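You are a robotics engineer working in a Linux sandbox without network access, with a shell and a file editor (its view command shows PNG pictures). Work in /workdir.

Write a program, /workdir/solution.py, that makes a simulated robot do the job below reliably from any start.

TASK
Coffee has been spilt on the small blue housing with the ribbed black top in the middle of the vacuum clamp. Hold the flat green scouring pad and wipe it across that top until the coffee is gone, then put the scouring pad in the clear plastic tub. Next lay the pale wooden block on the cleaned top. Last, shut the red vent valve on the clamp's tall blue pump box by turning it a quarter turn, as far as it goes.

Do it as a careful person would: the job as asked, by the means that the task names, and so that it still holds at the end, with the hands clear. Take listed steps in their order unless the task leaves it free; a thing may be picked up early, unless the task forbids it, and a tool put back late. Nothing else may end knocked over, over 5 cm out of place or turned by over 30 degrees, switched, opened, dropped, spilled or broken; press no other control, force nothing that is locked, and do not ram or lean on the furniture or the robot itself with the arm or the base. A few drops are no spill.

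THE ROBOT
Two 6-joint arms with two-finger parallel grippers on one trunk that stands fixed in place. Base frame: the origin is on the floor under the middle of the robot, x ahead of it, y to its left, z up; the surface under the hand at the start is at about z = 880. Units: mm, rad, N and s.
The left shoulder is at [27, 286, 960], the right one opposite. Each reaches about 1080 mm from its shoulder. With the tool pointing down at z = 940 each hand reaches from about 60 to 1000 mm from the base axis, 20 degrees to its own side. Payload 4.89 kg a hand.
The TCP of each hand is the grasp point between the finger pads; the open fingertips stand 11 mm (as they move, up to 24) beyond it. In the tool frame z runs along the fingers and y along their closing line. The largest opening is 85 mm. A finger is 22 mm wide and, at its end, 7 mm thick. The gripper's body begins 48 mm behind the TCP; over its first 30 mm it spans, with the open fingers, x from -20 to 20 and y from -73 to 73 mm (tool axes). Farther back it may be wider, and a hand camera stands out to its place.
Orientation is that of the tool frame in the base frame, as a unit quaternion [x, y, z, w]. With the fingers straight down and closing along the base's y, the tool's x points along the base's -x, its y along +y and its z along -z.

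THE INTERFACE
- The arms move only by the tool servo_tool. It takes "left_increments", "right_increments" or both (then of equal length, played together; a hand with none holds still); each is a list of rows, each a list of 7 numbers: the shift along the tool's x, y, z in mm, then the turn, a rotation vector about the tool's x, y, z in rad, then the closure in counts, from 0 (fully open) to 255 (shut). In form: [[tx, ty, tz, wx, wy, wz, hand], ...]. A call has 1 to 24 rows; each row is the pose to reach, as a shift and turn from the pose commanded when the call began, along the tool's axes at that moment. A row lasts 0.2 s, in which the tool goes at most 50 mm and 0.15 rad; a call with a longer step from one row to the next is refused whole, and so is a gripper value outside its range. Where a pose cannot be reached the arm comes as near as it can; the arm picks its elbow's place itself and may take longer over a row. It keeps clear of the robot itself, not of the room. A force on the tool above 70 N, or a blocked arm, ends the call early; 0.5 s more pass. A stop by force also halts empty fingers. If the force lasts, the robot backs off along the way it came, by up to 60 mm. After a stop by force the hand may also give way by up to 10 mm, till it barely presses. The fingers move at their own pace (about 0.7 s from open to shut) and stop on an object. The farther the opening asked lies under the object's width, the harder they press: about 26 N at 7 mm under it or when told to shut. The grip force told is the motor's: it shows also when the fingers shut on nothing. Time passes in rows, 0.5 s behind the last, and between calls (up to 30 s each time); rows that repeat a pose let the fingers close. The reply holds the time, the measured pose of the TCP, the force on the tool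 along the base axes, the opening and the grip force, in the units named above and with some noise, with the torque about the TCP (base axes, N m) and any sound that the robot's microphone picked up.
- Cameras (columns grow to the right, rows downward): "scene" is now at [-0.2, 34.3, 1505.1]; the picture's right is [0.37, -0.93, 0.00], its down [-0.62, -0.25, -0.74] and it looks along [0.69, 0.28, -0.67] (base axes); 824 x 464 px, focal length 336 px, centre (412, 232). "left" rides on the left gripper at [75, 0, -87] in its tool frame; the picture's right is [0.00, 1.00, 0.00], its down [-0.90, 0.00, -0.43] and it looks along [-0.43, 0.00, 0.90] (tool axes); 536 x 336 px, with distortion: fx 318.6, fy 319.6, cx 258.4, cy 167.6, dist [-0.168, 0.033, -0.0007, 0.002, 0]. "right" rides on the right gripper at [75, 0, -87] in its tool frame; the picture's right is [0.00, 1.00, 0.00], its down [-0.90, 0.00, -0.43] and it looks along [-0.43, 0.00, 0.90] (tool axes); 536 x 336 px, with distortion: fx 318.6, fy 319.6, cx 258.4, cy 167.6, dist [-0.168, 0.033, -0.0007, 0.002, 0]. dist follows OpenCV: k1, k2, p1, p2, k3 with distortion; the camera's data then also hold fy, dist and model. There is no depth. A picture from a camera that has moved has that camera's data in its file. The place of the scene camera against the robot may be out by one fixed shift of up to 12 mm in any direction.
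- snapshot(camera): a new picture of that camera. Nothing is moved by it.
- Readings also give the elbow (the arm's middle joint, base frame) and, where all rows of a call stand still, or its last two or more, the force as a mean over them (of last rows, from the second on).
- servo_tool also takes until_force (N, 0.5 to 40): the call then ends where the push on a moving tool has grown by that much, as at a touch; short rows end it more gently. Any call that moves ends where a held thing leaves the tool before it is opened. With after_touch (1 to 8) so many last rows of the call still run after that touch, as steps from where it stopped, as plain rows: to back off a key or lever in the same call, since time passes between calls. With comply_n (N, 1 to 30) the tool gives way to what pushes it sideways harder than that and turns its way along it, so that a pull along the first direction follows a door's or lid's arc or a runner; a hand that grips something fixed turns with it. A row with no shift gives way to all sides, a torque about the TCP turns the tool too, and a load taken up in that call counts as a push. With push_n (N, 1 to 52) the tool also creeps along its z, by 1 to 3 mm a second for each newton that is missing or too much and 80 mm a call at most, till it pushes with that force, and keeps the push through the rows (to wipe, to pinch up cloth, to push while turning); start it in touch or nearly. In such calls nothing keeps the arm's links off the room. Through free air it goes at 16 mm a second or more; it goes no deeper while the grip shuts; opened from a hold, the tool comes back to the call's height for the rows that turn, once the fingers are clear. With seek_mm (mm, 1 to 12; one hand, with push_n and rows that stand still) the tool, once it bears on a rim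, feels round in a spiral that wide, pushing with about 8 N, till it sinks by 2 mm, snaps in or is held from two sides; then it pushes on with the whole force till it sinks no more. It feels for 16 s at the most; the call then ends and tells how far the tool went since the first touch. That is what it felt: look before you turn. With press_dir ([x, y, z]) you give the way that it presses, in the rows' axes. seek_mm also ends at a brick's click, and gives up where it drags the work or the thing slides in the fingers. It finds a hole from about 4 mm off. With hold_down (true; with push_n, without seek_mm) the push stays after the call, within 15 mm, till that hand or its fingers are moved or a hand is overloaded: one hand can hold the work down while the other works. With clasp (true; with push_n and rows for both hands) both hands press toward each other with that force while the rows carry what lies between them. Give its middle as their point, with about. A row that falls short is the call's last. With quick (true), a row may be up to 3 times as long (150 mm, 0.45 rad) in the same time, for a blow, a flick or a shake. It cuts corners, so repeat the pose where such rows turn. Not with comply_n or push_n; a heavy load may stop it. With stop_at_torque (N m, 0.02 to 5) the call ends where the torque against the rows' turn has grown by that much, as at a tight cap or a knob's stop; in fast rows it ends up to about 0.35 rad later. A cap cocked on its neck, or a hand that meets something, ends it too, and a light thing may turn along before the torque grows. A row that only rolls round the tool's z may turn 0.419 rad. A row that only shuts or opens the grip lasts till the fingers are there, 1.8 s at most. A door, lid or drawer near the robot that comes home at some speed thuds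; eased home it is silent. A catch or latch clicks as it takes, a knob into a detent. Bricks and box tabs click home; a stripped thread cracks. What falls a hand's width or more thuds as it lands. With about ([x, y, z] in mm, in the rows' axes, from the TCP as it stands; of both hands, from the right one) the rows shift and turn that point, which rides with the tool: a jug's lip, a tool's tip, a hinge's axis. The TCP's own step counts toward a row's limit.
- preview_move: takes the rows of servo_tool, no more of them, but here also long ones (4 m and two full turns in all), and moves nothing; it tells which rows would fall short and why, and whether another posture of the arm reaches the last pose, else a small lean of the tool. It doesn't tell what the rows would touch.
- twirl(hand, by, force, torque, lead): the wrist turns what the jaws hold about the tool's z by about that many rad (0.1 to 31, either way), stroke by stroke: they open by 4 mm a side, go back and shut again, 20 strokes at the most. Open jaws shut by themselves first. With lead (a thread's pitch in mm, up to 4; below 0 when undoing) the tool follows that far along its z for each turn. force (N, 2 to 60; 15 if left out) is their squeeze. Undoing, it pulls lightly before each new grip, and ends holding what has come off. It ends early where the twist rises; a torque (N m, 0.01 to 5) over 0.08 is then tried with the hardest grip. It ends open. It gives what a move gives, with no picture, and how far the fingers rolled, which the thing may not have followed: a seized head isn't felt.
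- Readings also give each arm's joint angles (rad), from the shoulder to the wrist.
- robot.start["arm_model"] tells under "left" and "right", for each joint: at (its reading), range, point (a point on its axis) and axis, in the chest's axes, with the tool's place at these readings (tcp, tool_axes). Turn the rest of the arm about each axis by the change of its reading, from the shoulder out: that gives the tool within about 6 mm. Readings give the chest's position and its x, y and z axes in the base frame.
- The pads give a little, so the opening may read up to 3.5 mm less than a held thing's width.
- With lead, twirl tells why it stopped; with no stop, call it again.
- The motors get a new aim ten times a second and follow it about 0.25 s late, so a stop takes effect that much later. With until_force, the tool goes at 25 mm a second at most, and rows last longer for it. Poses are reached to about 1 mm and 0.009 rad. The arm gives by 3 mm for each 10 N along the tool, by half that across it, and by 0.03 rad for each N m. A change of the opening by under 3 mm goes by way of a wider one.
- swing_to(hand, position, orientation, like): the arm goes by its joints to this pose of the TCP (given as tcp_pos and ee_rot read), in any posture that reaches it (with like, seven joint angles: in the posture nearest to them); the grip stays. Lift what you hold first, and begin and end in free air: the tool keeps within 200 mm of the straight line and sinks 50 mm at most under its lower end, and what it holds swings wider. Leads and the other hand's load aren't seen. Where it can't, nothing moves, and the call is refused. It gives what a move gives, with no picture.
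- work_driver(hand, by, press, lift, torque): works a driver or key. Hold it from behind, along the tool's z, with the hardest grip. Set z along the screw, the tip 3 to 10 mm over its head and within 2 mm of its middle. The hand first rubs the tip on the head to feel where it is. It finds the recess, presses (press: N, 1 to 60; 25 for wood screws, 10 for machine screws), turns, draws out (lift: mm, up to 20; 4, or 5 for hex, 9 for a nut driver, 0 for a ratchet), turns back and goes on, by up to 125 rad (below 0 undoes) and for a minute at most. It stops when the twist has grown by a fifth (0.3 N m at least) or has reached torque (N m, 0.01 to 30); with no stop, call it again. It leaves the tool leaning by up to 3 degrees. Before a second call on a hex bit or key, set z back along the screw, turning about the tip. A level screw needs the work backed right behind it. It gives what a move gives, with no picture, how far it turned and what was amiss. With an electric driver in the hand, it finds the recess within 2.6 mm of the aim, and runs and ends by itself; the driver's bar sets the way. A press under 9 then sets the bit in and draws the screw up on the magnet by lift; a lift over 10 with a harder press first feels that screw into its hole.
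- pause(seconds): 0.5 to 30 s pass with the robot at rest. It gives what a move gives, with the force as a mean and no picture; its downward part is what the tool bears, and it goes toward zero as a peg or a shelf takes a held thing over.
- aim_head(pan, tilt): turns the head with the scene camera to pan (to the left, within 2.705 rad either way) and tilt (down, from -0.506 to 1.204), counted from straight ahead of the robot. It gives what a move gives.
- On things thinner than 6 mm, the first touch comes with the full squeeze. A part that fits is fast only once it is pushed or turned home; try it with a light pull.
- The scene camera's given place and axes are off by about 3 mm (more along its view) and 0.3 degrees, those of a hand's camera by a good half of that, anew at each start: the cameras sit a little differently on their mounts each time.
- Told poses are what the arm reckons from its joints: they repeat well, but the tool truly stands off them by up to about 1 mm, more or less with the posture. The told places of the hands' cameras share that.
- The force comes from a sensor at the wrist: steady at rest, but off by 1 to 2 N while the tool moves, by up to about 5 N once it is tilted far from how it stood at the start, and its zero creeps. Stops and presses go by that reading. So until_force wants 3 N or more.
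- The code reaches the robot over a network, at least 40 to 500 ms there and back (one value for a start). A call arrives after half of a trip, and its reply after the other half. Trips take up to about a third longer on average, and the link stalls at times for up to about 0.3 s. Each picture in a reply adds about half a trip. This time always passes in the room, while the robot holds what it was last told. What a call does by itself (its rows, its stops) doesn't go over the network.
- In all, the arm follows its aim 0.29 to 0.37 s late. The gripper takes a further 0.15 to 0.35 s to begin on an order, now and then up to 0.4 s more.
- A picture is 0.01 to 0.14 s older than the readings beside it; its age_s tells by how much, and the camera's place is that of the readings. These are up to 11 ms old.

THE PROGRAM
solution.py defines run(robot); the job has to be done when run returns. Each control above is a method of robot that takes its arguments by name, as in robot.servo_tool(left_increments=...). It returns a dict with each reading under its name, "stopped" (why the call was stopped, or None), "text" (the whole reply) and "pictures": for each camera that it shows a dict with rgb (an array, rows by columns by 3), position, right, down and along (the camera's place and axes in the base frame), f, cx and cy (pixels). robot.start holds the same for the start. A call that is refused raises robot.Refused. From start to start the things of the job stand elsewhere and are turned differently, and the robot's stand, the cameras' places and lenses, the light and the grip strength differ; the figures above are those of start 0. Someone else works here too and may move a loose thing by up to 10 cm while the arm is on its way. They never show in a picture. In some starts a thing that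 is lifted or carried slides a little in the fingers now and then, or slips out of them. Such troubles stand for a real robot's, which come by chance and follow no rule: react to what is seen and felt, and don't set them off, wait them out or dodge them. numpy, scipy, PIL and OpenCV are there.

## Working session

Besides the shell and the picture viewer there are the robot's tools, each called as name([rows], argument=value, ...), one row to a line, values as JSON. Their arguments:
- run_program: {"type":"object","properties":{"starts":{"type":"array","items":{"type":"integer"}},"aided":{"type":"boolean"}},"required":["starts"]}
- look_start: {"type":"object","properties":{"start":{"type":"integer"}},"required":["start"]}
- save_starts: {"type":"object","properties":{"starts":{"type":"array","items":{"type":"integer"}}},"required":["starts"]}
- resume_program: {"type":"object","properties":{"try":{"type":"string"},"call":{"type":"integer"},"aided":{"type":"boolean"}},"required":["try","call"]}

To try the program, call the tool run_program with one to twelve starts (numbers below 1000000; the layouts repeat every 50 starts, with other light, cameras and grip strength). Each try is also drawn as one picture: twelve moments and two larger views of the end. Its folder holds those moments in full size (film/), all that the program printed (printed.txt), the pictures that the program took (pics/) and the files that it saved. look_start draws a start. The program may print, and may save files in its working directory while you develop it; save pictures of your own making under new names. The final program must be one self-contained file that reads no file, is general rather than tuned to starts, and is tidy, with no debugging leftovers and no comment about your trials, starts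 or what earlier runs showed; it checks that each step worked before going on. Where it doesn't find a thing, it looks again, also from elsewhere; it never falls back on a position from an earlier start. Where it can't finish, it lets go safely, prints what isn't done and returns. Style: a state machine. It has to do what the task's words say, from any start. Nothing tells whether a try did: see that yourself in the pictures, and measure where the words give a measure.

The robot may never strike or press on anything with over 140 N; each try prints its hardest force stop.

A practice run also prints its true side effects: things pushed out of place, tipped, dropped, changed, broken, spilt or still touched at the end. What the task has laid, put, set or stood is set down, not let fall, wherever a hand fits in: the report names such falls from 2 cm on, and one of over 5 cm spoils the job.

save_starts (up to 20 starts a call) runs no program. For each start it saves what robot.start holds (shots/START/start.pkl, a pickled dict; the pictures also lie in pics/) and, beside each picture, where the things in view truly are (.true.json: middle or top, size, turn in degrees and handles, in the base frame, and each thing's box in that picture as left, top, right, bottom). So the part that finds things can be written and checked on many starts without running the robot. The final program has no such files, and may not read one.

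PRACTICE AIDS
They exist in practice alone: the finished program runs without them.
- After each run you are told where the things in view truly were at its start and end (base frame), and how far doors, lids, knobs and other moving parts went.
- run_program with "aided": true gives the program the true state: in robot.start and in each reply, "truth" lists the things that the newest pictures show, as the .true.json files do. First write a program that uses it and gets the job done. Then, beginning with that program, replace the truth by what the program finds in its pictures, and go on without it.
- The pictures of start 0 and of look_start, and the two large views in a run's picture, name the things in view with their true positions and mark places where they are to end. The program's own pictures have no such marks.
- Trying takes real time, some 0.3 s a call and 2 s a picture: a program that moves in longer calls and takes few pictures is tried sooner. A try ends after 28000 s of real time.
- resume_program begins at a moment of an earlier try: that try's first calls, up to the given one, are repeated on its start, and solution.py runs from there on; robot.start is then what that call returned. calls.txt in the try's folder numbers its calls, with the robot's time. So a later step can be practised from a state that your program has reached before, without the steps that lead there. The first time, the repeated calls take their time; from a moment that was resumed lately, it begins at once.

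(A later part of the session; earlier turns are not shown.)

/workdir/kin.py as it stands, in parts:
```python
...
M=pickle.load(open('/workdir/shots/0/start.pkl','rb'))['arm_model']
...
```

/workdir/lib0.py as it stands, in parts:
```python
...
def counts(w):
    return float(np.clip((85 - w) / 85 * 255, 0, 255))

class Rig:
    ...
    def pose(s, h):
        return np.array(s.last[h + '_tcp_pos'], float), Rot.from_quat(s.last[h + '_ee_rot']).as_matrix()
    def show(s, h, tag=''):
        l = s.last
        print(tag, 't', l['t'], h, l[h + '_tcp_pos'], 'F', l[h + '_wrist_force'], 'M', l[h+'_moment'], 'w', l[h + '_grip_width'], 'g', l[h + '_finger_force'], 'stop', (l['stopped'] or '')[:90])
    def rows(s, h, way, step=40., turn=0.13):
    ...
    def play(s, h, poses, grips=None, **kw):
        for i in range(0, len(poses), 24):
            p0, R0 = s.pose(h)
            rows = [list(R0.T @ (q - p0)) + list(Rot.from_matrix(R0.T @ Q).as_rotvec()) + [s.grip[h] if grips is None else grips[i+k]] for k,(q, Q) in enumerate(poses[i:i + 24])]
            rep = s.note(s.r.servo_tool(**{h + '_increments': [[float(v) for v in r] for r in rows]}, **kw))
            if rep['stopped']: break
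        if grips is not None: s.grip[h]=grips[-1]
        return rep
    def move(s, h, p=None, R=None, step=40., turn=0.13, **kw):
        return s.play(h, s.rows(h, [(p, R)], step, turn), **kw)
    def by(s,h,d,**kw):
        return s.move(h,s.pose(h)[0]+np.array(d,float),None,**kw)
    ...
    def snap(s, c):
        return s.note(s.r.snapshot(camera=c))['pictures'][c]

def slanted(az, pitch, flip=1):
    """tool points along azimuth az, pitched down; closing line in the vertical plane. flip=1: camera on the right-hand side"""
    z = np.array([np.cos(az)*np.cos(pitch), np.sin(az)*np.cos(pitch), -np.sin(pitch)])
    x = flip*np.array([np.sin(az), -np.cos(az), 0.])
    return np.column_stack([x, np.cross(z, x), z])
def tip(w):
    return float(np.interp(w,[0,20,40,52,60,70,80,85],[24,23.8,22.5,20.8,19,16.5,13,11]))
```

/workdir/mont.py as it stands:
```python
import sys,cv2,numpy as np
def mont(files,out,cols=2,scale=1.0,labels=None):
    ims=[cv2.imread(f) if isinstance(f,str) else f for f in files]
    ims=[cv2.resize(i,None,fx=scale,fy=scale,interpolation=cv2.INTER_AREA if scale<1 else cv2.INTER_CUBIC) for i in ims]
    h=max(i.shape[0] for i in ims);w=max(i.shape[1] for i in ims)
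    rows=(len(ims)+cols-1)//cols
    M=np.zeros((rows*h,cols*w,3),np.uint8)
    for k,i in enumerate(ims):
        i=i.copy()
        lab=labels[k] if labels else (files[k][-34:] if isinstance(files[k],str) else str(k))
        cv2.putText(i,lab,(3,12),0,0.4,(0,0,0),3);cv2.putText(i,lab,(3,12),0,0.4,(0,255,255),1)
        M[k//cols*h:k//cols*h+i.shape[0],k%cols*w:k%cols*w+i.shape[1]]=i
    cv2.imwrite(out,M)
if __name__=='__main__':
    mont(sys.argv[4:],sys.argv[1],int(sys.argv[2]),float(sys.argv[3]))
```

```bash
cd /workdir; cat > e13.py <<'E'
def run(robot):
    g = Rig(robot)
    h='left'
    def inhand(cam='left'):
        g.snap(cam)
        p,R=g.pose(h); t=g.truth['scouring pad']; v=R.T@(np.array(t['centre'])-p); print('   in hand',v.round(1),t['centre'],t['yaw'],t['tilt'],t['foot_top_z'],g.truth['plastic drip tub']['centre']); return v
    v=inhand('scene')
    tub=g.truth['plastic drip tub']; c=np.array(tub['centre']); c[2]=880
    az=np.radians(tub['yaw']+90)
    m=np.array([np.cos(az),np.sin(az),0]); e=np.array([np.sin(az),-np.cos(az),0])*-1
    ga=np.radians(21); be=np.radians(50)
    Z=np.array([0,0,1.])
    d=e*np.cos(ga)-Z*np.sin(ga); n0=e*np.sin(ga)+Z*np.cos(ga)
    zz=lambda b: m*np.cos(b)-n0*np.sin(b)
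    z=zz(be); n=m*np.sin(be)+n0*np.cos(be)
    R=np.column_stack([np.cross(-n,z),-n,z])
    F=lambda hh: c+e*46+Z*(4+hh)+m*45-d*75
    def at(hh): return F(hh)-z*(v[2]+50)+n*4.5-R[:,0]*v[0]
    mid=slanted(-2.5,1.3,1)
    g.play(h,g.rows(h,[([480,200,1120],mid),(at(70),R)])); g.show(h); print(g.last['left_joint angles'])
    v=inhand(); g.snap('scene')
    g.move(h,at(15),step=10)
    g.move(h,at(-4),step=2,until_force=3); g.show(h)
    inhand(); g.snap('scene')
    def hand(T,w): return T-z*tip(w)+n*w/2
    dep=24+50-v[2]
    T0=F(0)-z*(100-dep)
    ws=np.linspace(9,40,5)
    g.play(h,[(hand(T0,x),R) for x in ws],[counts(x) for x in ws]); g.show(h); inhand()
    for b,r in ((40,dep-4),(30,14),(22,8),(16,0),(14,-4)):
        g.move(h,hand(F(0)-zz(np.radians(b))*100+z*r,40),step=4); g.show(h); inhand()
    g.by(h,-z*30+[0,0,30]); inhand();g.snap('scene')
E
cat lib0.py e13.py > solution.py
```

```text
(no output)
```

resume_program(try="009_start16", call=26, aided=true)

```text
start 16: the program ran to its end; ended at 69 s after 24 calls; force stops 0; side effects: scourer was laid on the spill, not wiped over it; picture: runs/016_start16/film.png
truly, at the start (base frame, mm): scouring pad middle [396.0, 33.0, 885.0], turned -87.0 degrees; plastic drip tub middle [408.0, 398.0, 905.0], turned 68.0 degrees; pine offcut middle [615.0, 144.0, 898.0], turned -151.0 degrees; vacuum clamp pod top [558.0, -210.0, 965.0], turned -90.0 degrees; vacuum clamp vent valve middle [823.0, -260.0, 1061.0], turned to 90.0 degrees (shut 0.0, open 90.0); vacuum clamp switch middle [383.0, -130.0, 916.0], slid to 0.0 (shut 0.0, open 14.0)
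truly, at the end (base frame, mm): scouring pad middle [423.0, 409.0, 913.0], turned 65.0 degrees; plastic drip tub middle [414.0, 396.0, 905.0], turned 68.0 degrees; pine offcut middle [615.0, 144.0, 898.0], turned -151.0 degrees; vacuum clamp pod top [558.0, -210.0, 965.0], turned -90.0 degrees; cabinet hinge arm middle [812.0, 401.0, 904.0], turned to -0.0 degrees (shut 0.0, open 100.0); cabinet hinge middle [811.0, 335.0, 891.0], turned -90.0 degrees; cabinet hinge arm middle [811.0, 300.0, 904.0], turned to -0.0 degrees (shut 0.0, open 100.0); cabinet hinge middle [812.0, 535.0, 891.0], turned -89.0 degrees; cabinet hinge arm middle [884.0, 400.0, 904.0], turned to -0.0 degrees (shut 0.0, open 100.0); cabinet hinge arm middle [883.0, 301.0, 904.0], turned to -0.0 degrees (shut 0.0, open 100.0); cabinet hinge middle [883.0, 336.0, 891.0], turned -91.0 degrees; hinge tray middle [883.0, 410.0, 900.0], turned -90.0 degrees; bare fibreboard door middle [558.0, -724.0, 925.0], turned -88.0 degrees
truly, parts that move: vacuum clamp vent valve turns from 0 (shut) to 90 (open) degrees: 90 at the start, 90 to 90 on the way, 90 at the end; vacuum clamp switch slides from 0 (shut) to 14 (open) mm: 0 at the start, 0 to 0 on the way, 0 at the end; cabinet hinge arm turns from 0 (shut) to 100 (open) degrees: -0 at the start, -0 to -0 on the way, -0 at the end; cabinet hinge arm turns from 0 (shut) to 100 (open) degrees: -0 at the start, -0 to -0 on the way, -0 at the end; cabinet hinge arm turns from 0 (shut) to 100 (open) degrees: -0 at the start, -0 to -0 on the way, -0 at the end; cabinet hinge arm turns from 0 (shut) to 100 (open) degrees: -0 at the start, -0 to -0 on the way, -0 at the end; cabinet hinge arm turns from 0 (shut) to 100 (open) degrees: -0 at the start, -0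 to -0 on the way, -0 at the end
   in hand [ 0.4  0.  47.8] [388.0, 35.0, 991.0] -89.0 35 [959.0, 1023.0] [408.0, 398.0, 905.0]
 t 46.7 left [420.7, 388.2, 1053.2] F [-3.4, -0.1, -2.3] M [0.17, -0.22, -0.25] w 4.4 g 26.9 stop 
[0.038, 0.059, 0.0, 1.77, 1.208, 2.07, -1.62]
   in hand [-0.3  0.2 50.4] [396.0, 413.0, 1017.0] 68.0 53 [952.0, 1082.0] [408.0, 398.0, 905.0]
 t 52.7 left [421.5, 388.3, 981.6] F [-3.7, -0.3, -0.6] M [0.22, -0.23, -0.24] w 4.4 g 27.3 stop 
   in hand [-0.3  0.2 49.8] [397.0, 413.0, 946.0] 68.0 53 [881.0, 1011.0] [408.0, 398.0, 905.0]
 t 55.4 left [408.1, 389.3, 992.6] F [-2.8, 0.1, -1.3] M [0.09, -0.19, -0.17] w 39.9 g 0.0 stop 
   in hand [-0.7 15.6 50. ] [396.0, 412.0, 947.0] 68.0 54 [881.0, 1013.0] [408.0, 398.0, 905.0]
 t 57.8 left [422.7, 387.3, 985.6] F [-2.9, 0.3, -1.5] M [0.04, -0.19, -0.2] w 39.9 g 0.0 stop 
   in hand [-1.5  7.7 52. ] [403.0, 411.0, 943.0] 68.0 46 [882.0, 1004.0] [408.0, 398.0, 905.0]
 t 60.2 left [437.4, 385.2, 975.2] F [-3.6, 0.2, -1.4] M [0.04, -0.28, -0.22] w 39.9 g 0.1 stop 
   in hand [-2.  -0.6 53.8] [410.0, 410.0, 936.0] 67.0 37 [882.0, 991.0] [408.0, 398.0, 905.0]
 t 62.3 left [447.8, 384.2, 968.4] F [-3.4, -0.2, -2.4] M [0.16, -0.16, -0.23] w 39.9 g 0.0 stop 
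   in hand [-3.2 -5.9 55.2] [415.0, 409.0, 931.0] 66.0 31 [882.0, 980.0] [408.0, 398.0, 905.0]
 t 64.3 left [454.9, 382.4, 964.8] F [-4.0, -0.2, -2.1] M [0.18, -0.25, -0.28] w 39.9 g 0.1 stop 
   in hand [-3.7 -9.9 58.8] [417.0, 409.0, 927.0] 65.0 27 [883.0, 971.0] [409.0, 398.0, 905.0]
 t 66.2 left [459.8, 381.3, 963.8] F [-3.4, -0.1, -1.5] M [0.11, -0.18, -0.2] w 39.9 g 0.1 stop 
   in hand [ -4.3 -11.4  59.8] [420.0, 408.0, 926.0] 65.0 26 [883.0, 969.0] [414.0, 396.0, 905.0]
   in hand [-17.1  15.8 119.9] [423.0, 409.0, 913.0] 65.0 19 [884.0, 943.0] [414.0, 396.0, 905.0]
```

```bash
cd /workdir; cat > ds.py <<'E'
import pickle,glob,numpy as np
S=[52,54,57,59,62,67,72,73,76,81,88,89]
def data(s): return pickle.load(open(f'/workdir/runs/015_start{s}/data.pkl','rb'))
E
python3 -c "
from ds import *
from mont import mont
D=[data(s) for s in S]
mont([d['head']['rgb'][:,:,::-1] for d in D[:6]],'pics/m1.png',2,1.0,[str(s) for s in S])
mont([d['block']['rgb'][:,:,::-1] for d in D],'pics/m2.png',3,1.0,[str(s) for s in S])
print({k:(v if k not in ('rgb','truth') else 0) for k,v in D[0]['head'].items()})
print({k:(v if k not in ('rgb','truth') else 0) for k,v in D[0]['block'].items()})
import kin; print(kin.M['left'])
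"; head -c 1500 runs/014_start1/map.txt; nproc
```

```text
{'position': array([  -7.8,   15.9, 1486.7]), 'right': array([ 0.1997, -0.9799,  0.    ]), 'down': array([-0.7961, -0.1622, -0.583 ]), 'along': array([ 0.5712,  0.1164, -0.8125]), 'f': 277.0, 'cx': 412.0, 'cy': 232.0, 'age_s': 0.037, 'rgb': 0, 'truth': 0, 'w': None}
{'position': array([ 764.2,  123.4, 1176.7]), 'right': array([ 0.3834,  0.9236, -0.0019]), 'down': array([ 0.8321, -0.3445,  0.4346]), 'along': array([ 0.4007, -0.1681, -0.9007]), 'f': 318.6, 'cx': 258.4, 'cy': 167.6, 'fy': 319.6, 'dist': array([-0.168 ,  0.033 , -0.0007,  0.002 ,  0.    ]), 'model': 'radial', 'age_s': 0.025, 'rgb': 0, 'truth': 0, 'w': None}
{'at': [0.24365, -0.13142, 0.0, 1.41023, 1.27985, 1.5701, 0.244], 'range': [[-2.96706, 2.96706], [-1.65806, 1.95477], [0.0, 0.0], [0.03491, 2.86234], [-1.15192, 4.76475], [-2.96706, 2.96706], [-3.05433, 3.05433]], 'point': [[60.0, 420.0, 0.0], [26.7, 286.1, 0.0], [26.7, 286.1, 0.0], [4.3, 426.6, 421.3], [368.6, 336.0, 534.2], [338.0, 212.8, 534.2], [435.1, 188.6, 434.3]], 'axis': [[0.0, 0.0, -1.0], [0.2413, 0.9704, 0.0], [0.0, 0.0, 0.0], [0.2413, 0.9704, 0.0], [-0.2413, -0.9704, 0.0], [0.9704, -0.2413, 0.001], [-0.0008, 0.0009, 1.0]], 'slides': [False, False, False, False, False, False, False], 'tcp': [435.2, 188.5, 292.2], 'tool_axes': [[-1.0, -0.0002, -0.0008], [-0.0002, 1.0, -0.0009], [0.0008, -0.0009, -1.0]]}
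150 -30 80 left hand would fall short: row 3 (row 3: the arm would meet the robot's body; short by 47.0 mm and 0.0 rad; another posture of the arm reaches the last pose)
150 -30 120 left hand would fall short: row 2, 3 (row 2: the arm would meet the robot's body; short by 59.0 mm and 0.0 rad; another posture of the arm reaches the last pose)
150 -30 160 left hand would fall short: row 1, 2, 3 (row 1: the arm would meet the robot's body; short by 4.0 mm and 0.035 rad; another posture of the arm reaches the last pose)
150 -30 200 left hand would fall short: row 1, 2, 3 (row 1: the arm can't take that pose from this posture; short by 9.0 mm and 0.07 rad; no clear posture reaches the last pose from 
150 -30 240 left hand would fall short: row 1, 2, 3 (row 1: the arm can't take that pose from this posture; short by 34.0 mm and 0.244 rad; no clear posture reaches the last pose fro
150 -30 280 left hand would fall short: row 1, 2, 3 (row 1: the arm can't take that pose from this posture; short by 58.0 mm and 0.367 rad; no clear posture reaches the last pose fro
150 -30 320 left hand would fall short: row 1, 2, 3 (row 1: the arm can't take that pose from this posture; short by 81.0 mm and 0.436 rad; no clear posture reaches the last pose fro
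150 -30 360 left hand would fall short: row 1, 2, 3 (row 1: the arm can't take that pose from this posture; short by 105.0 mm and 0.524 rad; no clear posture reaches the last pose fr
150 -15 0 left hand would fall short: row 2, 3 (row 2: the arm 2
```

View /workdir/pics/m1.png

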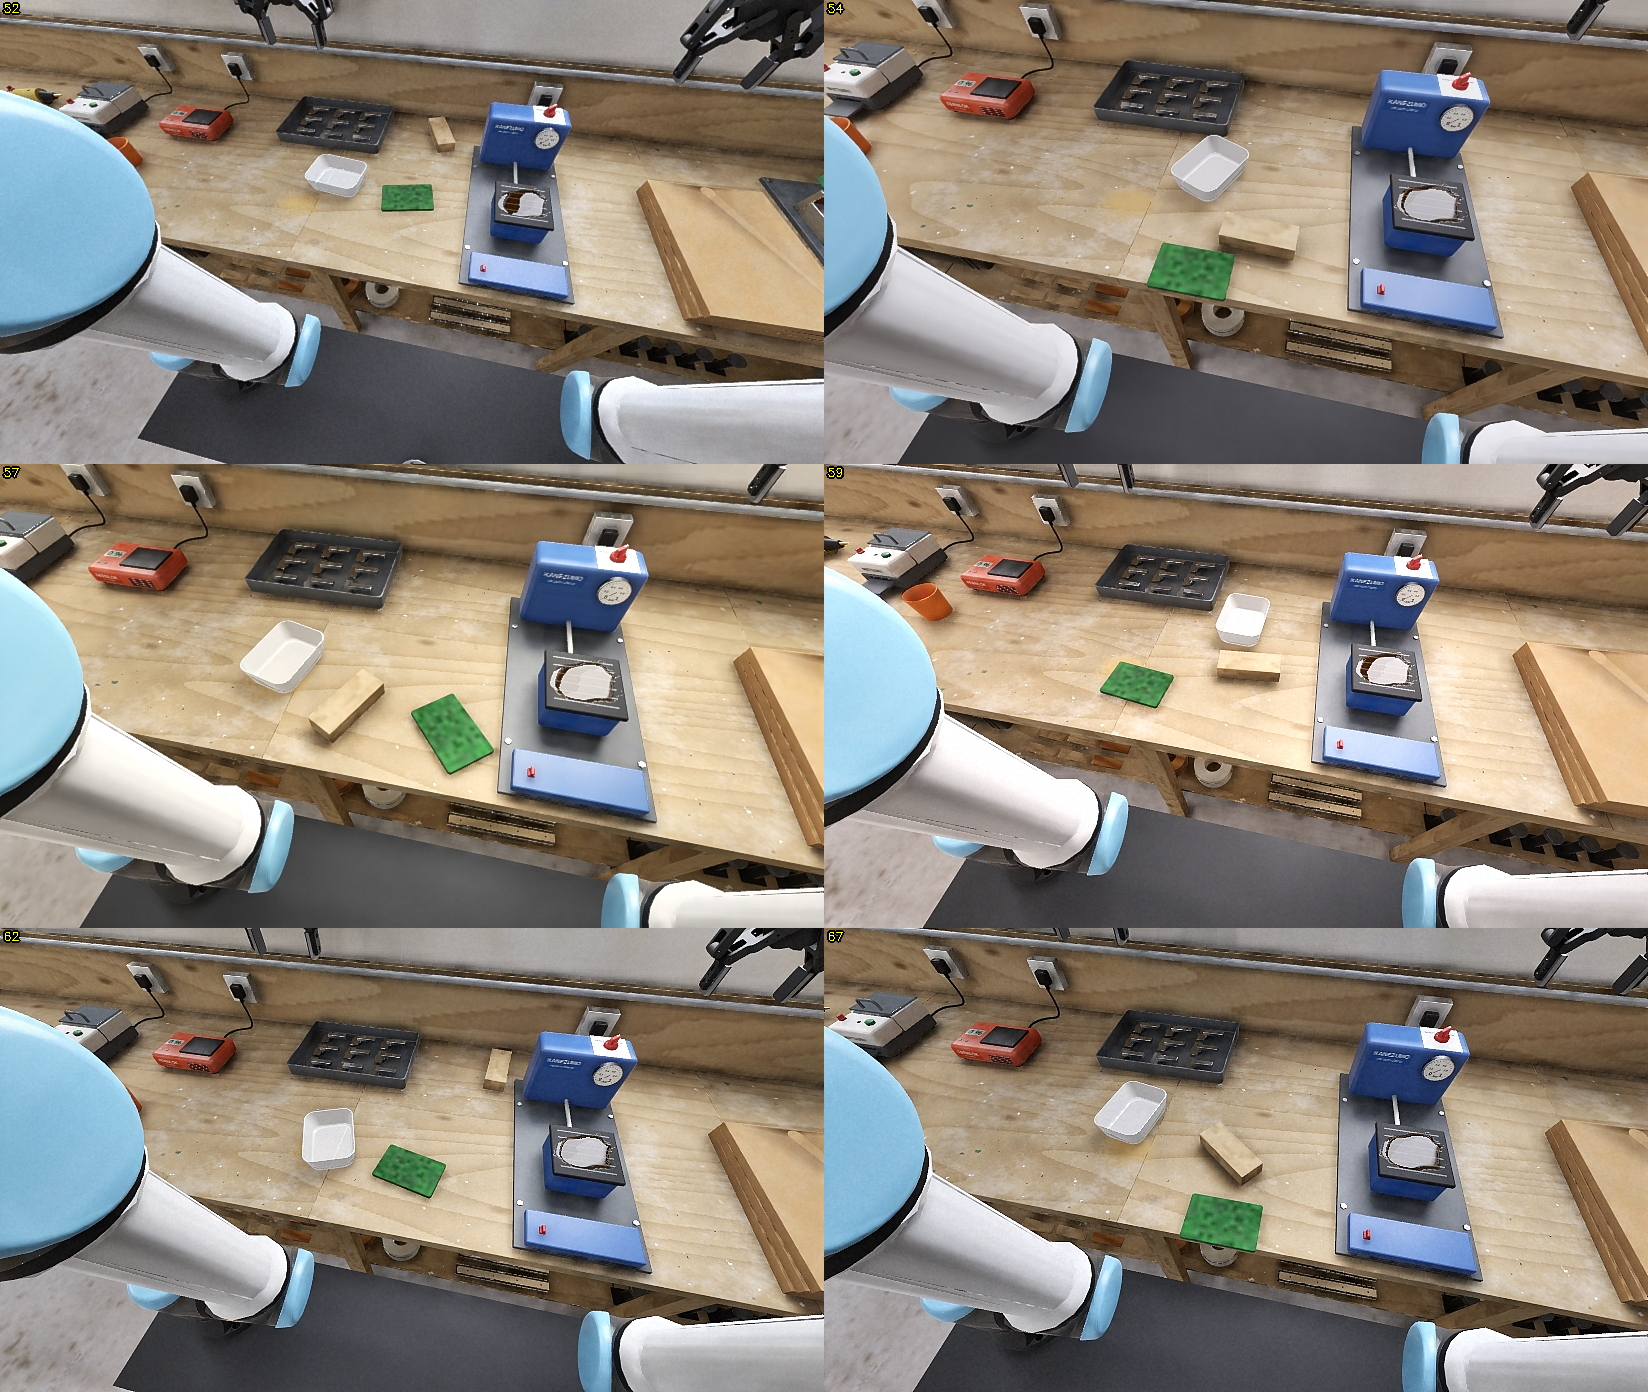

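View /workdir/pics/m2.png

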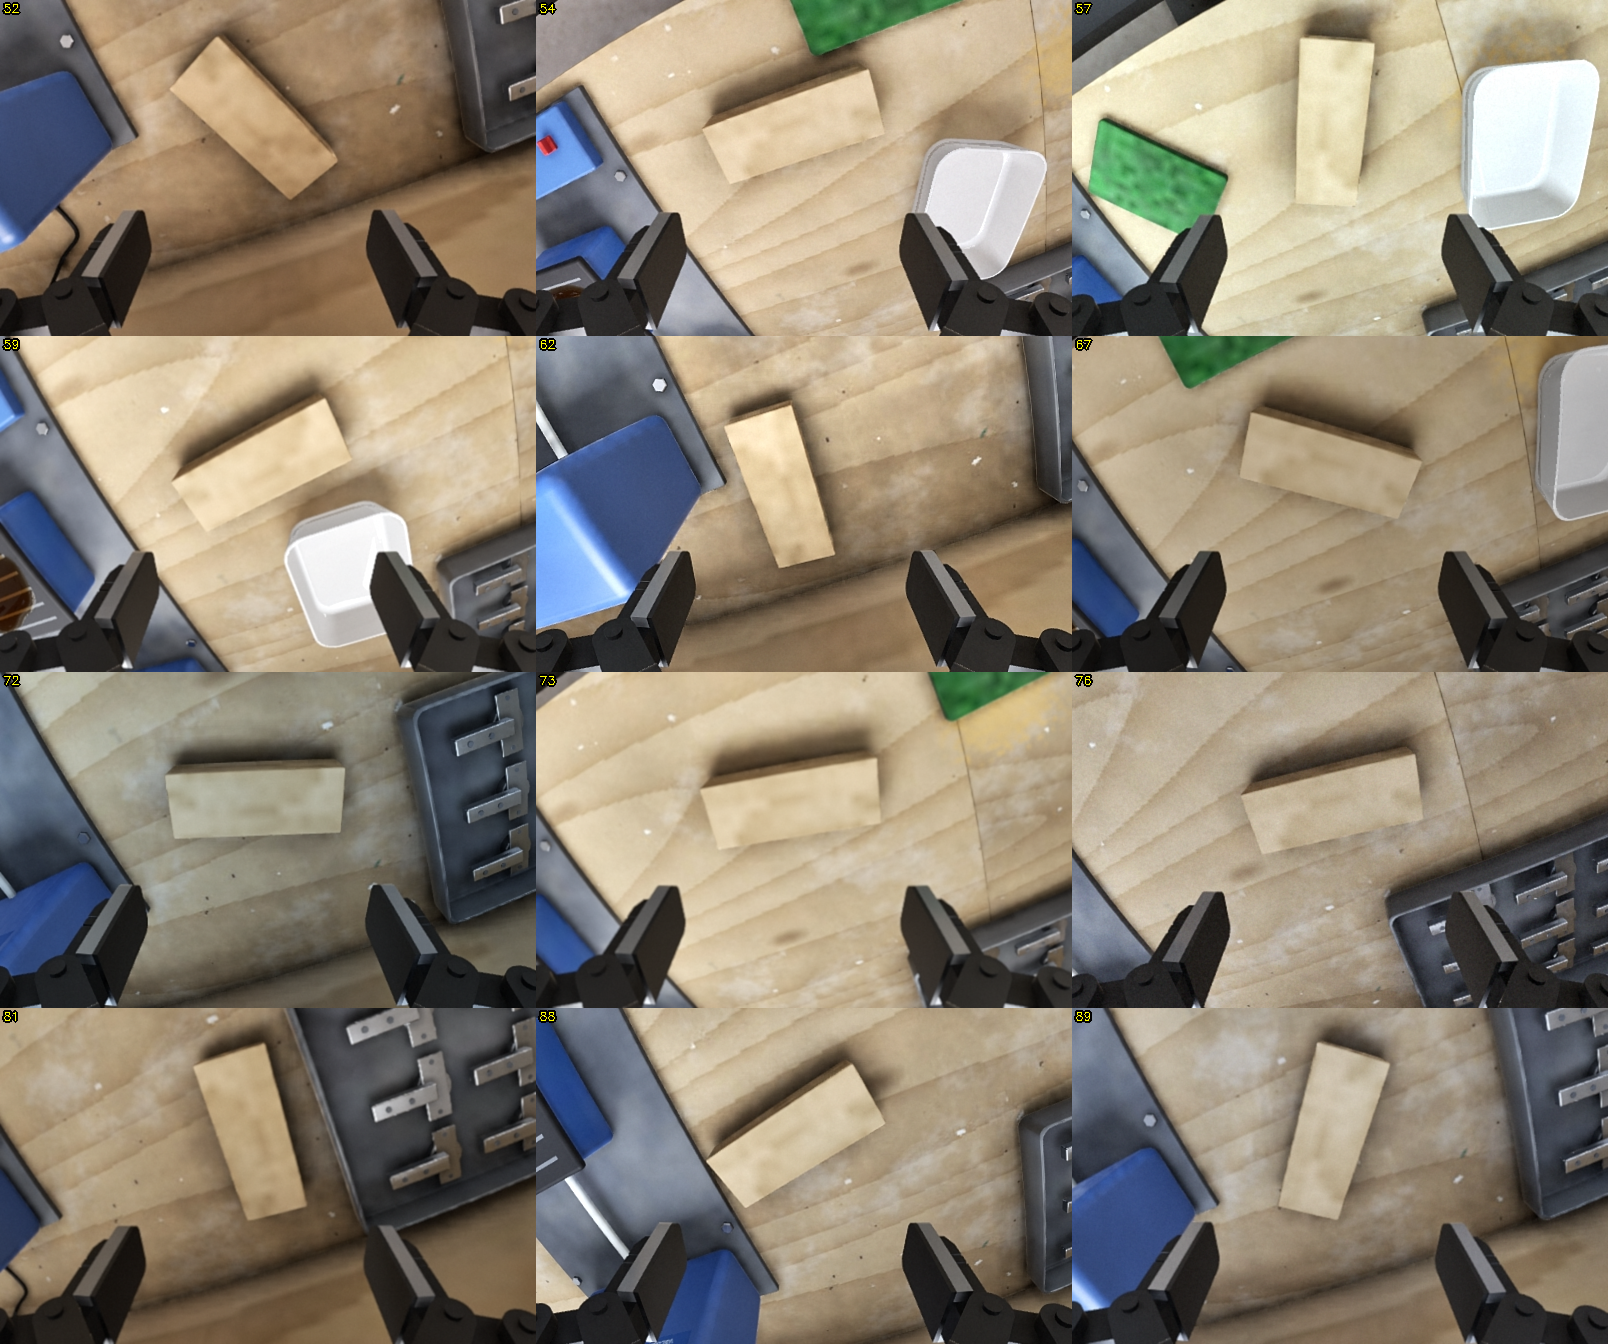

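```bash
cd /workdir; python3 -c "
from ds import *
from mont import mont
D=[data(s) for s in (57,72,76)]
mont([d[t]['rgb'][:,:,::-1] for t in ('pod','inspect','valve','tub') for d in D],'pics/m1.png',3,1.0,['']*12)
"; nproc
```

```text
2
```

View /workdir/pics/m1.png

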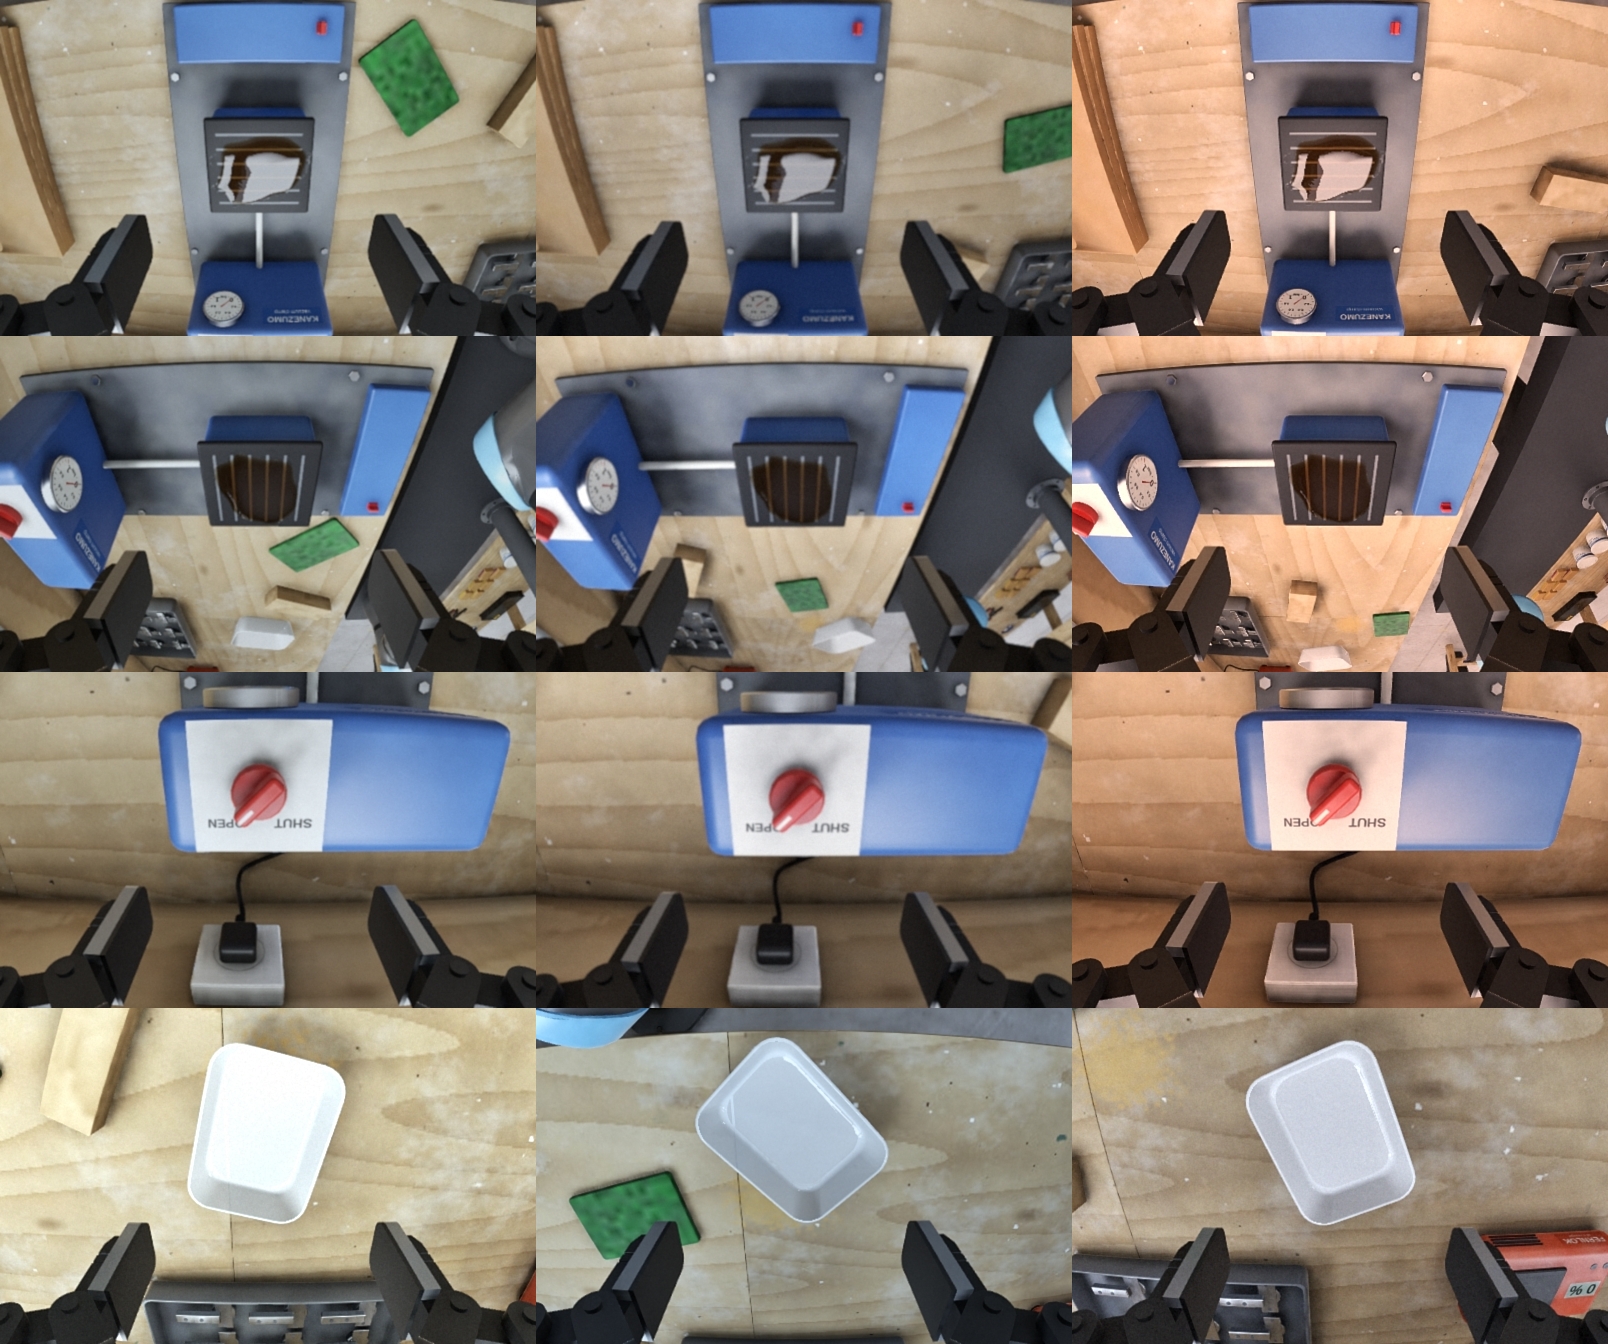

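```bash
cd /workdir; mkdir -p src; cat > src/a_head.py <<'E'
"""Wipe the vacuum clamp's top, put the pad in the tub, lay the block on the top, shut the vent valve.

The pad is too wide and too flat to be taken from above, so the left hand slides it until it
overhangs the bench's front edge and takes it there. Lengths are in mm, in the base frame.
"""
from dataclasses import dataclass
from typing import Callable

import cv2
import numpy as np
from scipy import ndimage
from scipy.spatial.transform import Rotation

BENCH_Z = 880.0
UP = np.array([0.0, 0.0, 1.0])


# ---------------------------------------------------------------- geometry

def unit(v):
    return v / np.linalg.norm(v)


def level(azimuth):
    return np.array([np.cos(azimuth), np.sin(azimuth), 0.0])


def azimuth_of(v):
    return float(np.arctan2(v[1], v[0]))


def wrap(angle, period=2 * np.pi):
    return (angle + period / 2) % period - period / 2


def turn(axis, angle):
    return Rotation.from_rotvec(axis * angle).as_matrix()


def at_height(point, z):
    return np.array([point[0], point[1], z], float)


@dataclass
class Pose:
    """A frame: its origin, and its axes as columns."""
    p: np.ndarray
    R: np.ndarray

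    def __matmul__(self, other):
        return Pose(self.at(other.p), self.R @ other.R)

    def at(self, local):
        return np.asarray(local, float) @ self.R.T + self.p

    def local(self, points):
        return (np.asarray(points, float) - self.p) @ self.R

    def inverse(self):
        return Pose(-self.p @ self.R, self.R.T)

    def shifted(self, by):
        return Pose(self.p + by, self.R)

    def spun(self, angle):
        return Pose(self.p, self.R @ turn(UP, angle))

    @property
    def yaw(self):
        return azimuth_of(self.R[:, 0])


def flat(point, yaw=0.0):
    return Pose(np.asarray(point, float), turn(UP, yaw))


def lattice(xs, ys):
    """Points of the plane z = 0, indexed [x, y]."""
    x, y = np.meshgrid(xs, ys, indexing='ij')
    return np.stack([x, y, np.zeros_like(x)], -1).astype(float)

E
cat > src/b_vision.py <<'E'

# ---------------------------------------------------------------- vision

class View:
    """A picture with its camera. `opening` tells where a hand's own fingers hide it."""

    def __init__(self, picture, opening=None):
        self.rgb = np.asarray(picture['rgb'], np.float32)
        self.origin = np.asarray(picture['position'], float)
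        self.axes = np.array([picture['right'], picture['down'], picture['along']], float)
        self.focal = np.array([picture['f'], picture.get('fy', picture['f'])], float)
        self.centre = np.array([picture['cx'], picture['cy']], float)
        self.dist = np.asarray(picture.get('dist', np.zeros(5)), float)
        if opening is not None:
            rows, cols = np.indices(self.rgb.shape[:2])
            aside, below = np.abs(cols - self.centre[0]), rows - 188 - 0.2 * opening
            self.rgb[(below > 0) & (aside > 1.25 * opening - 8) & (aside < 1.25 * opening + 34 + 1.3 * below)] = np.nan

    def colours(self, points):
        """The colour seen at each point of a 2-D array of points; NaN where it is out of sight."""
        x, y, depth = np.moveaxis((points - self.origin) @ self.axes.T, -1, 0)
        x, y = x / np.maximum(depth, 1.0), y / np.maximum(depth, 1.0)
        k1, k2, p1, p2, k3 = self.dist
        r2 = x * x + y * y
        radial = 1 + r2 * (k1 + r2 * (k2 + r2 * k3))
        u = (x * radial + 2 * p1 * x * y + p2 * (r2 + 2 * x * x)) * self.focal[0] + self.centre[0]
        v = (y * radial + 2 * p2 * x * y + p1 * (r2 + 2 * y * y)) * self.focal[1] + self.centre[1]
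        height, width = self.rgb.shape[:2]
        seen = (depth > 1) & (u >= 0) & (u <= width - 1) & (v >= 0) & (v <= height - 1)
        u, v = (np.where(seen, a, 0).astype(np.float32) for a in (u, v))
        colours = cv2.remap(self.rgb, u, v, cv2.INTER_LINEAR)
        colours[~seen] = np.nan
        return colours

    def pixel_size(self, point):
        return float((point - self.origin) @ self.axes[2] / self.focal[0])


def excess(rgb, channel):
    """How far one channel stands out over both others, as a share of the brightness."""
    return (rgb[..., channel] - np.delete(rgb, channel, -1).max(-1)) / (rgb.sum(-1) + 30)


def redness(rgb):
    return excess(rgb, 0)


def greenness(rgb):
    return excess(rgb, 1)


def blueness(rgb):
    return excess(rgb, 2)


def brightness(rgb):
    return np.log(rgb.mean(-1) + 20)


def warmth(rgb):
    return np.log((rgb[..., 0] + 10) / (rgb[..., 2] + 10))


def looks_green(inside, around):
    return np.mean(greenness(inside) > 0.08) > 0.75


def looks_white(inside, around):
    return (np.percentile(warmth(inside), 60) < np.percentile(warmth(around), 70) - 0.12
            and np.median(blueness(inside)) < 0.05
            and np.median(brightness(inside)) > np.median(brightness(around)) - 0.15)


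def looks_wooden(inside, around):
    dark, light = np.percentile(brightness(inside), [4, 96])
    return (light - dark < 0.25 and np.median(greenness(inside)) < 0.06
            and np.median(warmth(inside)) > max(0.05, np.median(warmth(around)) - 0.18))


def looks_dark(inside, around):
    return np.percentile(inside[:, 2], 25) < 0.8 * np.median(around[:, 2])


@dataclass(frozen=True)
class Shape:
    """A box-like thing. Its pose is the middle of its top face, with x along its length."""
    half: tuple         # half length and half width of the top
    height: float
    corner: float       # length at each corner that is no straight edge
    cue: Callable       # a measure of colour that falls by 1 or more across the outline
    plausible: Callable
    foot: tuple = None  # half sizes at the bottom, where the sides look like the top


PAD = Shape((75, 50), 9, 6, lambda c: np.clip(greenness(c), 0.02, 0.2) / 0.1, looks_green, (75, 50))
TUB = Shape((80, 60), 50, 22, lambda c: (brightness(c) - 2 * warmth(c)) / 0.3, looks_white, (68, 50))
BLOCK = Shape((76, 30), 36, 4, lambda c: brightness(c) / 0.08, looks_wooden)
POD = Shape((70, 70), 85, 6, lambda c: -np.log(c[..., 2] + 20) / 0.3, looks_dark)

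SIDES = [(0, 1), (1, 1), (0, -1), (1, -1)]      # (axis, sign) of each side's outward normal


def rough_places(view, shape, plane, span, count=6, cell=3.0):
    """Poses in the plane, within `span` of its origin, where the cue falls across all four sides."""
    rim = int(np.hypot(*shape.half) / cell) + 2
    nx, ny = (int(s / cell) for s in span)
    grid = lattice(np.arange(-nx - rim, nx + rim + 1) * cell, np.arange(-ny - rim, ny + rim + 1) * cell)
    cue = cv2.GaussianBlur(shape.cue(view.colours(plane.at(grid))), (5, 5), 1.0)
    slope = np.nan_to_num(np.stack(np.gradient(cue), -1)) * 3
    yaws = np.radians(np.arange(0, 180, 5))
    scores = []
    for yaw in yaws:
        axes = turn(UP, yaw)[:2, :2].T.astype(np.float32)
        rise = [np.tanh(slope @ axis) for axis in axes]
        sides = []
        for axis, sign in SIDES:
            length = shape.half[1 - axis] - shape.corner
            spots = [axes[axis] * sign * shape.half[axis] + axes[1 - axis] * s for s in np.linspace(-length, length, 8)]
            cells = np.rint(np.array(spots) / cell).astype(int) + rim
            sides.append(sum(rise[axis][i:i + 2 * nx + 1, j:j + 2 * ny + 1] for i, j in cells) * (-sign / 8))
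        scores.append(sum(sides) / 4 + 0.5 * np.min(sides, 0))
    best, which = np.max(scores, 0), np.argmax(scores, 0)
    places = []
    while len(places) < count and best.max() > 0.25:
        i, j = np.unravel_index(best.argmax(), best.shape)
        places.append(plane @ flat([(i - nx) * cell, (j - ny) * cell, 0], yaws[which[i, j]]))
        best[max(i - 3, 0):i + 4, max(j - 3, 0):j + 4] = 0
    return places


def outline_offsets(view, shape, pose, width, pieces=10):
    """For pieces of the outline: their response to (dx, dy, dyaw), and the offset and strength of the edge there."""
    eye, pixel = pose.local(view.origin), view.pixel_size(pose.p)
    step = pixel / 3
    across = np.arange(-width - 2 * pixel, width + 2 * pixel, step)
    responses, offsets, strengths = [], [], []
    for axis, sign in SIDES:
        normal, tangent = np.eye(3)[axis] * sign, np.eye(3)[1 - axis]
        half, depth = shape.half, 0.0
        if shape.foot and (eye @ normal - half[axis]) * shape.height > (half[axis] - shape.foot[axis]) * eye[2]:
            half, depth = shape.foot, shape.height
        along = np.linspace(-1, 1, pieces * 6) * (half[1 - axis] - shape.corner)
        spots = normal * half[axis] + tangent * along[:, None] - UP * depth
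        cue = shape.cue(view.colours(pose.at(spots[:, None] + normal * across[:, None])))
        fall = -ndimage.gaussian_filter1d(cue.reshape(pieces, 6, -1).mean(1), 2.5, order=1, mode='nearest') * 10
        strengths.append(fall.max(1))
        offsets.append(across[np.nan_to_num(fall).argmax(1)])
        lever = np.cross(spots.reshape(pieces, 6, 3).mean(1), normal)[:, 2]
        responses.append(np.column_stack([np.tile(normal[:2], (pieces, 1)), lever]))
    return np.concatenate(responses), np.concatenate(offsets), np.concatenate(strengths)


def fit_outline(view, shape, pose):
    """Settles a rough pose onto the picture's edges. Returns it with the share of the outline that fits."""
    pixel = view.pixel_size(pose.p)
    for width in (8.0, 5.0, 3.0):
        responses, offsets, strengths = outline_offsets(view, shape, pose, width)
        trust = np.clip(np.nan_to_num(strengths), 0, 1)
        model = np.column_stack([responses, np.ones(len(offsets))])
        change = np.zeros(4)
        for spread in (4.0, 2.0, 1.0, 1.0):
            weighted = model.T * trust / (1 + ((offsets - model @ change) / (spread * max(pixel, 1))) ** 2)
            change = np.linalg.solve(weighted @ model + np.diag([0.05, 0.05, 100, 1]), weighted @ offsets)
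        pose = pose @ flat([change[0], change[1], 0], change[2])
    fitting = (np.abs(offsets - model @ change) < 0.5 + 0.7 * pixel) * np.clip(2 * trust, 0, 1)
    if abs(change[3]) > 1.5 + pixel:
        return pose, 0.0
    return pose, fitting.sum() / max(np.isfinite(strengths).sum(), 0.8 * len(fitting))


def right_colours(view, shape, pose):
    grid = lattice(np.arange(-shape.half[0] - 30, shape.half[0] + 31, 4), np.arange(-shape.half[1] - 30, shape.half[1] + 31, 4))
    colours = view.colours(pose.at(grid))
    beyond = (np.abs(grid[..., :2]) - shape.half).max(-1)
    seen = np.isfinite(colours[..., 0])
    inside, around = colours[seen & (beyond < -6)], colours[seen & (beyond > 10)]
    return len(inside) > 0.6 * np.sum(beyond < -6) and len(around) > 50 and shape.plausible(inside, around)


def locate(view, shape, plane, span=(130, 130), least=0.65, accept=lambda pose: True):
    """The pose of the shape whose top lies in the plane, or None."""
    fits = [fit_outline(view, shape, place) for place in rough_places(view, shape, plane, span)]
    for pose, share in sorted(fits, key=lambda fit: -fit[1]):
        if share >= least and right_colours(view, shape, pose) and accept(pose):
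            return pose
    return None

E
cat > tv.py <<'E'
import time,sys
exec(open('src/a_head.py').read()+open('src/b_vision.py').read())
from ds import *
N={'pad':('scouring pad',PAD),'tub':('plastic drip tub',TUB),'block':('pine offcut',BLOCK),'pod':('vacuum clamp pod',POD)}
for s in S:
    d=data(s); line=f'{s} '
    for tag,n in [('head','pad'),('head','tub'),('head','block'),('head','pod'),('padlow','pad'),('tub','tub'),('block','block'),('inspect','pod')]:
        v=View(d[tag],d[tag]['w']); name,sh=N[n]; t=d[tag]['truth'][name]; c=np.array(t.get('centre',t.get('top')))
        if tag=='head': plane,span=flat([580,170,880+sh.height]),(380,600)
        else: plane,span=flat(at_height(c+[20,-20,0],880+sh.height)),(130,130)
        t0=time.time()
        fits=[fit_outline(v,sh,p) for p in rough_places(v,sh,plane,span)]
        fits=[(p,q) for p,q in fits if right_colours(v,sh,p)]
        dt=time.time()-t0
        good=[(p,q) for p,q in fits if np.linalg.norm((p.p-c)[:2])<(16 if tag=='head' else 5)]; bad=[q for p,q in fits if np.linalg.norm((p.p-c)[:2])>=(16 if tag=='head' else 5)]
        if good:
            p,q=max(good,key=lambda f:f[1]); e=p.p-c
            line+=f"|{n[0:2]} {e[0]:4.1f} {e[1]:4.1f} {np.degrees(wrap(p.yaw-np.radians(t['yaw']),np.pi/2)):4.1f} q{q:.2f}/{max(bad+[0]):.1f}"
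        else: line+=f"|{n[0:2]} MISS {max(bad+[0]):.2f}            "
        if n=='pod' and tag=='head': line+=f' {dt:.1f}s\n   '
    print(line)
E
python3 tv.py
```

```text
52 |pa -5.3 -1.7  0.2 q1.00/0.0|tu -4.2 -0.7 -0.1 q1.00/0.5|bl MISS 0.00            |po MISS 0.76             0.1s
   |pa -2.3 -0.6  0.1 q1.00/0.5|tu -2.2 -0.8 -0.1 q1.00/0.6|bl MISS 0.00            |po MISS 1.00            
54 |pa -9.6  4.3  0.1 q1.00/0.0|tu -9.7  4.9  0.4 q1.00/0.0|bl MISS 0.55            |po -14.3  5.6 -0.0 q0.82/0.7 0.1s
   |pa -1.5 -2.2 -0.1 q1.00/0.5|tu -1.2 -2.1  0.3 q1.00/0.5|bl -1.4 -1.5  0.0 q1.00/0.5|po -0.0 -3.5 -0.2 q0.97/0.7
57 |pa -6.1 -2.4  0.4 q1.00/0.0|tu -6.8 -3.1 -0.1 q1.00/0.5|bl -6.2 -3.8  0.1 q1.00/0.0|po -10.4  0.2 -0.0 q0.85/0.8 0.1s
   |pa -1.0  1.1  0.5 q1.00/0.5|tu -1.0  1.2 -0.1 q1.00/0.7|bl  0.2  0.9  0.3 q0.93/0.4|po MISS 0.97            
59 |pa -12.0 -2.2  0.1 q1.00/0.0|tu -15.3 -1.6 -0.5 q1.00/0.4|bl -13.7 -1.0 -0.7 q1.00/0.0|po MISS 0.75             0.1s
   |pa  1.8  1.5 -0.1 q1.00/0.5|tu  1.8  1.2 -0.5 q1.00/0.2|bl  2.7  0.8 -0.8 q0.95/0.4|po MISS 0.97            
62 |pa -2.3 -6.9 -0.3 q1.00/0.5|tu -3.0 -8.1 -0.2 q1.00/0.0|bl MISS 0.00            |po -5.8 -2.6  0.3 q0.85/0.7 0.1s
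   |pa  0.7  2.9 -0.5 q1.00/0.5|tu  0.1  3.2 -0.5 q1.00/0.7|bl MISS 0.00            |po MISS 0.97            
67 |pa -5.9  6.9 -0.0 q1.00/0.0|tu -6.2  7.6 -0.1 q0.97/0.0|bl -6.7  6.9 -0.5 q0.95/0.8|po MISS 0.85             0.1s
   |pa  0.4 -0.3 -0.1 q1.00/0.5|tu  0.2 -0.3  0.1 q1.00/0.7|bl  0.9 -0.7 -0.3 q0.97/0.3|po MISS 0.95            
72 |pa -9.7  4.9 -0.0 q0.00/0.0|tu -8.2  0.8  0.4 q1.00/0.0|bl MISS 1.00            |po MISS 0.84             0.1s
   |pa -3.2 -2.9  0.4 q1.00/0.5|tu -3.0 -3.1  0.8 q1.00/0.6|bl -3.2 -2.1  0.3 q1.00/0.0|po -1.4 -2.7  0.2 q0.97/0.6
73 |pa  0.2 -1.8 -0.2 q1.00/0.0|tu  1.7 -0.8 -0.4 q1.00/0.5|bl -0.3 -2.5 -0.4 q0.91/0.0|po MISS 0.76             0.1s
   |pa -1.2 -0.2  0.2 q1.00/0.5|tu -0.6 -0.5 -0.4 q1.00/0.3|bl -1.0  0.4 -0.2 q1.00/0.4|po MISS 0.95            
76 |pa  7.7  5.4  0.7 q1.00/0.0|tu  7.2  6.6 -0.2 q1.00/0.4|bl  8.1  5.7 -0.1 q0.95/0.0|po MISS 0.73             0.1s
   |pa -0.7  3.7  0.3 q1.00/0.5|tu -0.7  3.8 -0.4 q1.00/0.6|bl  0.5  2.9 -0.4 q0.97/0.2|po MISS 0.95            
81 |pa -5.9  1.1  0.4 q1.00/0.5|tu -3.9  4.2  0.2 q1.00/0.5|bl MISS 0.00            |po MISS 0.61             0.1s
   |pa -0.8 -3.3  0.3 q1.00/0.5|tu  0.1 -3.5  0.2 q1.00/0.5|bl -1.2 -2.9  0.3 q0.97/0.5|po MISS 0.97            
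88 |pa -2.6 -9.3  0.2 q1.00/0.0|tu -3.1 -10.9 -0.3 q1.00/0.4|bl -2.7 -9.9 -0.6 q0.95/0.0|po MISS 0.75             0.1s
   |pa  0.4 -0.9  0.2 q1.00/0.5|tu  0.8 -0.3 -0.3 q1.00/0.6|bl  0.8 -0.3 -0.5 q1.00/0.0|po MISS 0.95            
89 |pa -0.5  9.4  0.2 q1.00/0.0|tu  0.4  9.9  0.2 q1.00/0.6|bl -3.6 10.6  0.2 q1.00/0.0|po MISS 0.72             0.1s
   |pa -3.6 -1.1 -0.4 q1.00/0.5|tu -3.3 -1.5 -0.2 q1.00/0.3|bl -4.2 -0.5 -0.4 q1.00/0.0|po -1.6 -3.3 -0.0 q0.97/0.7
```

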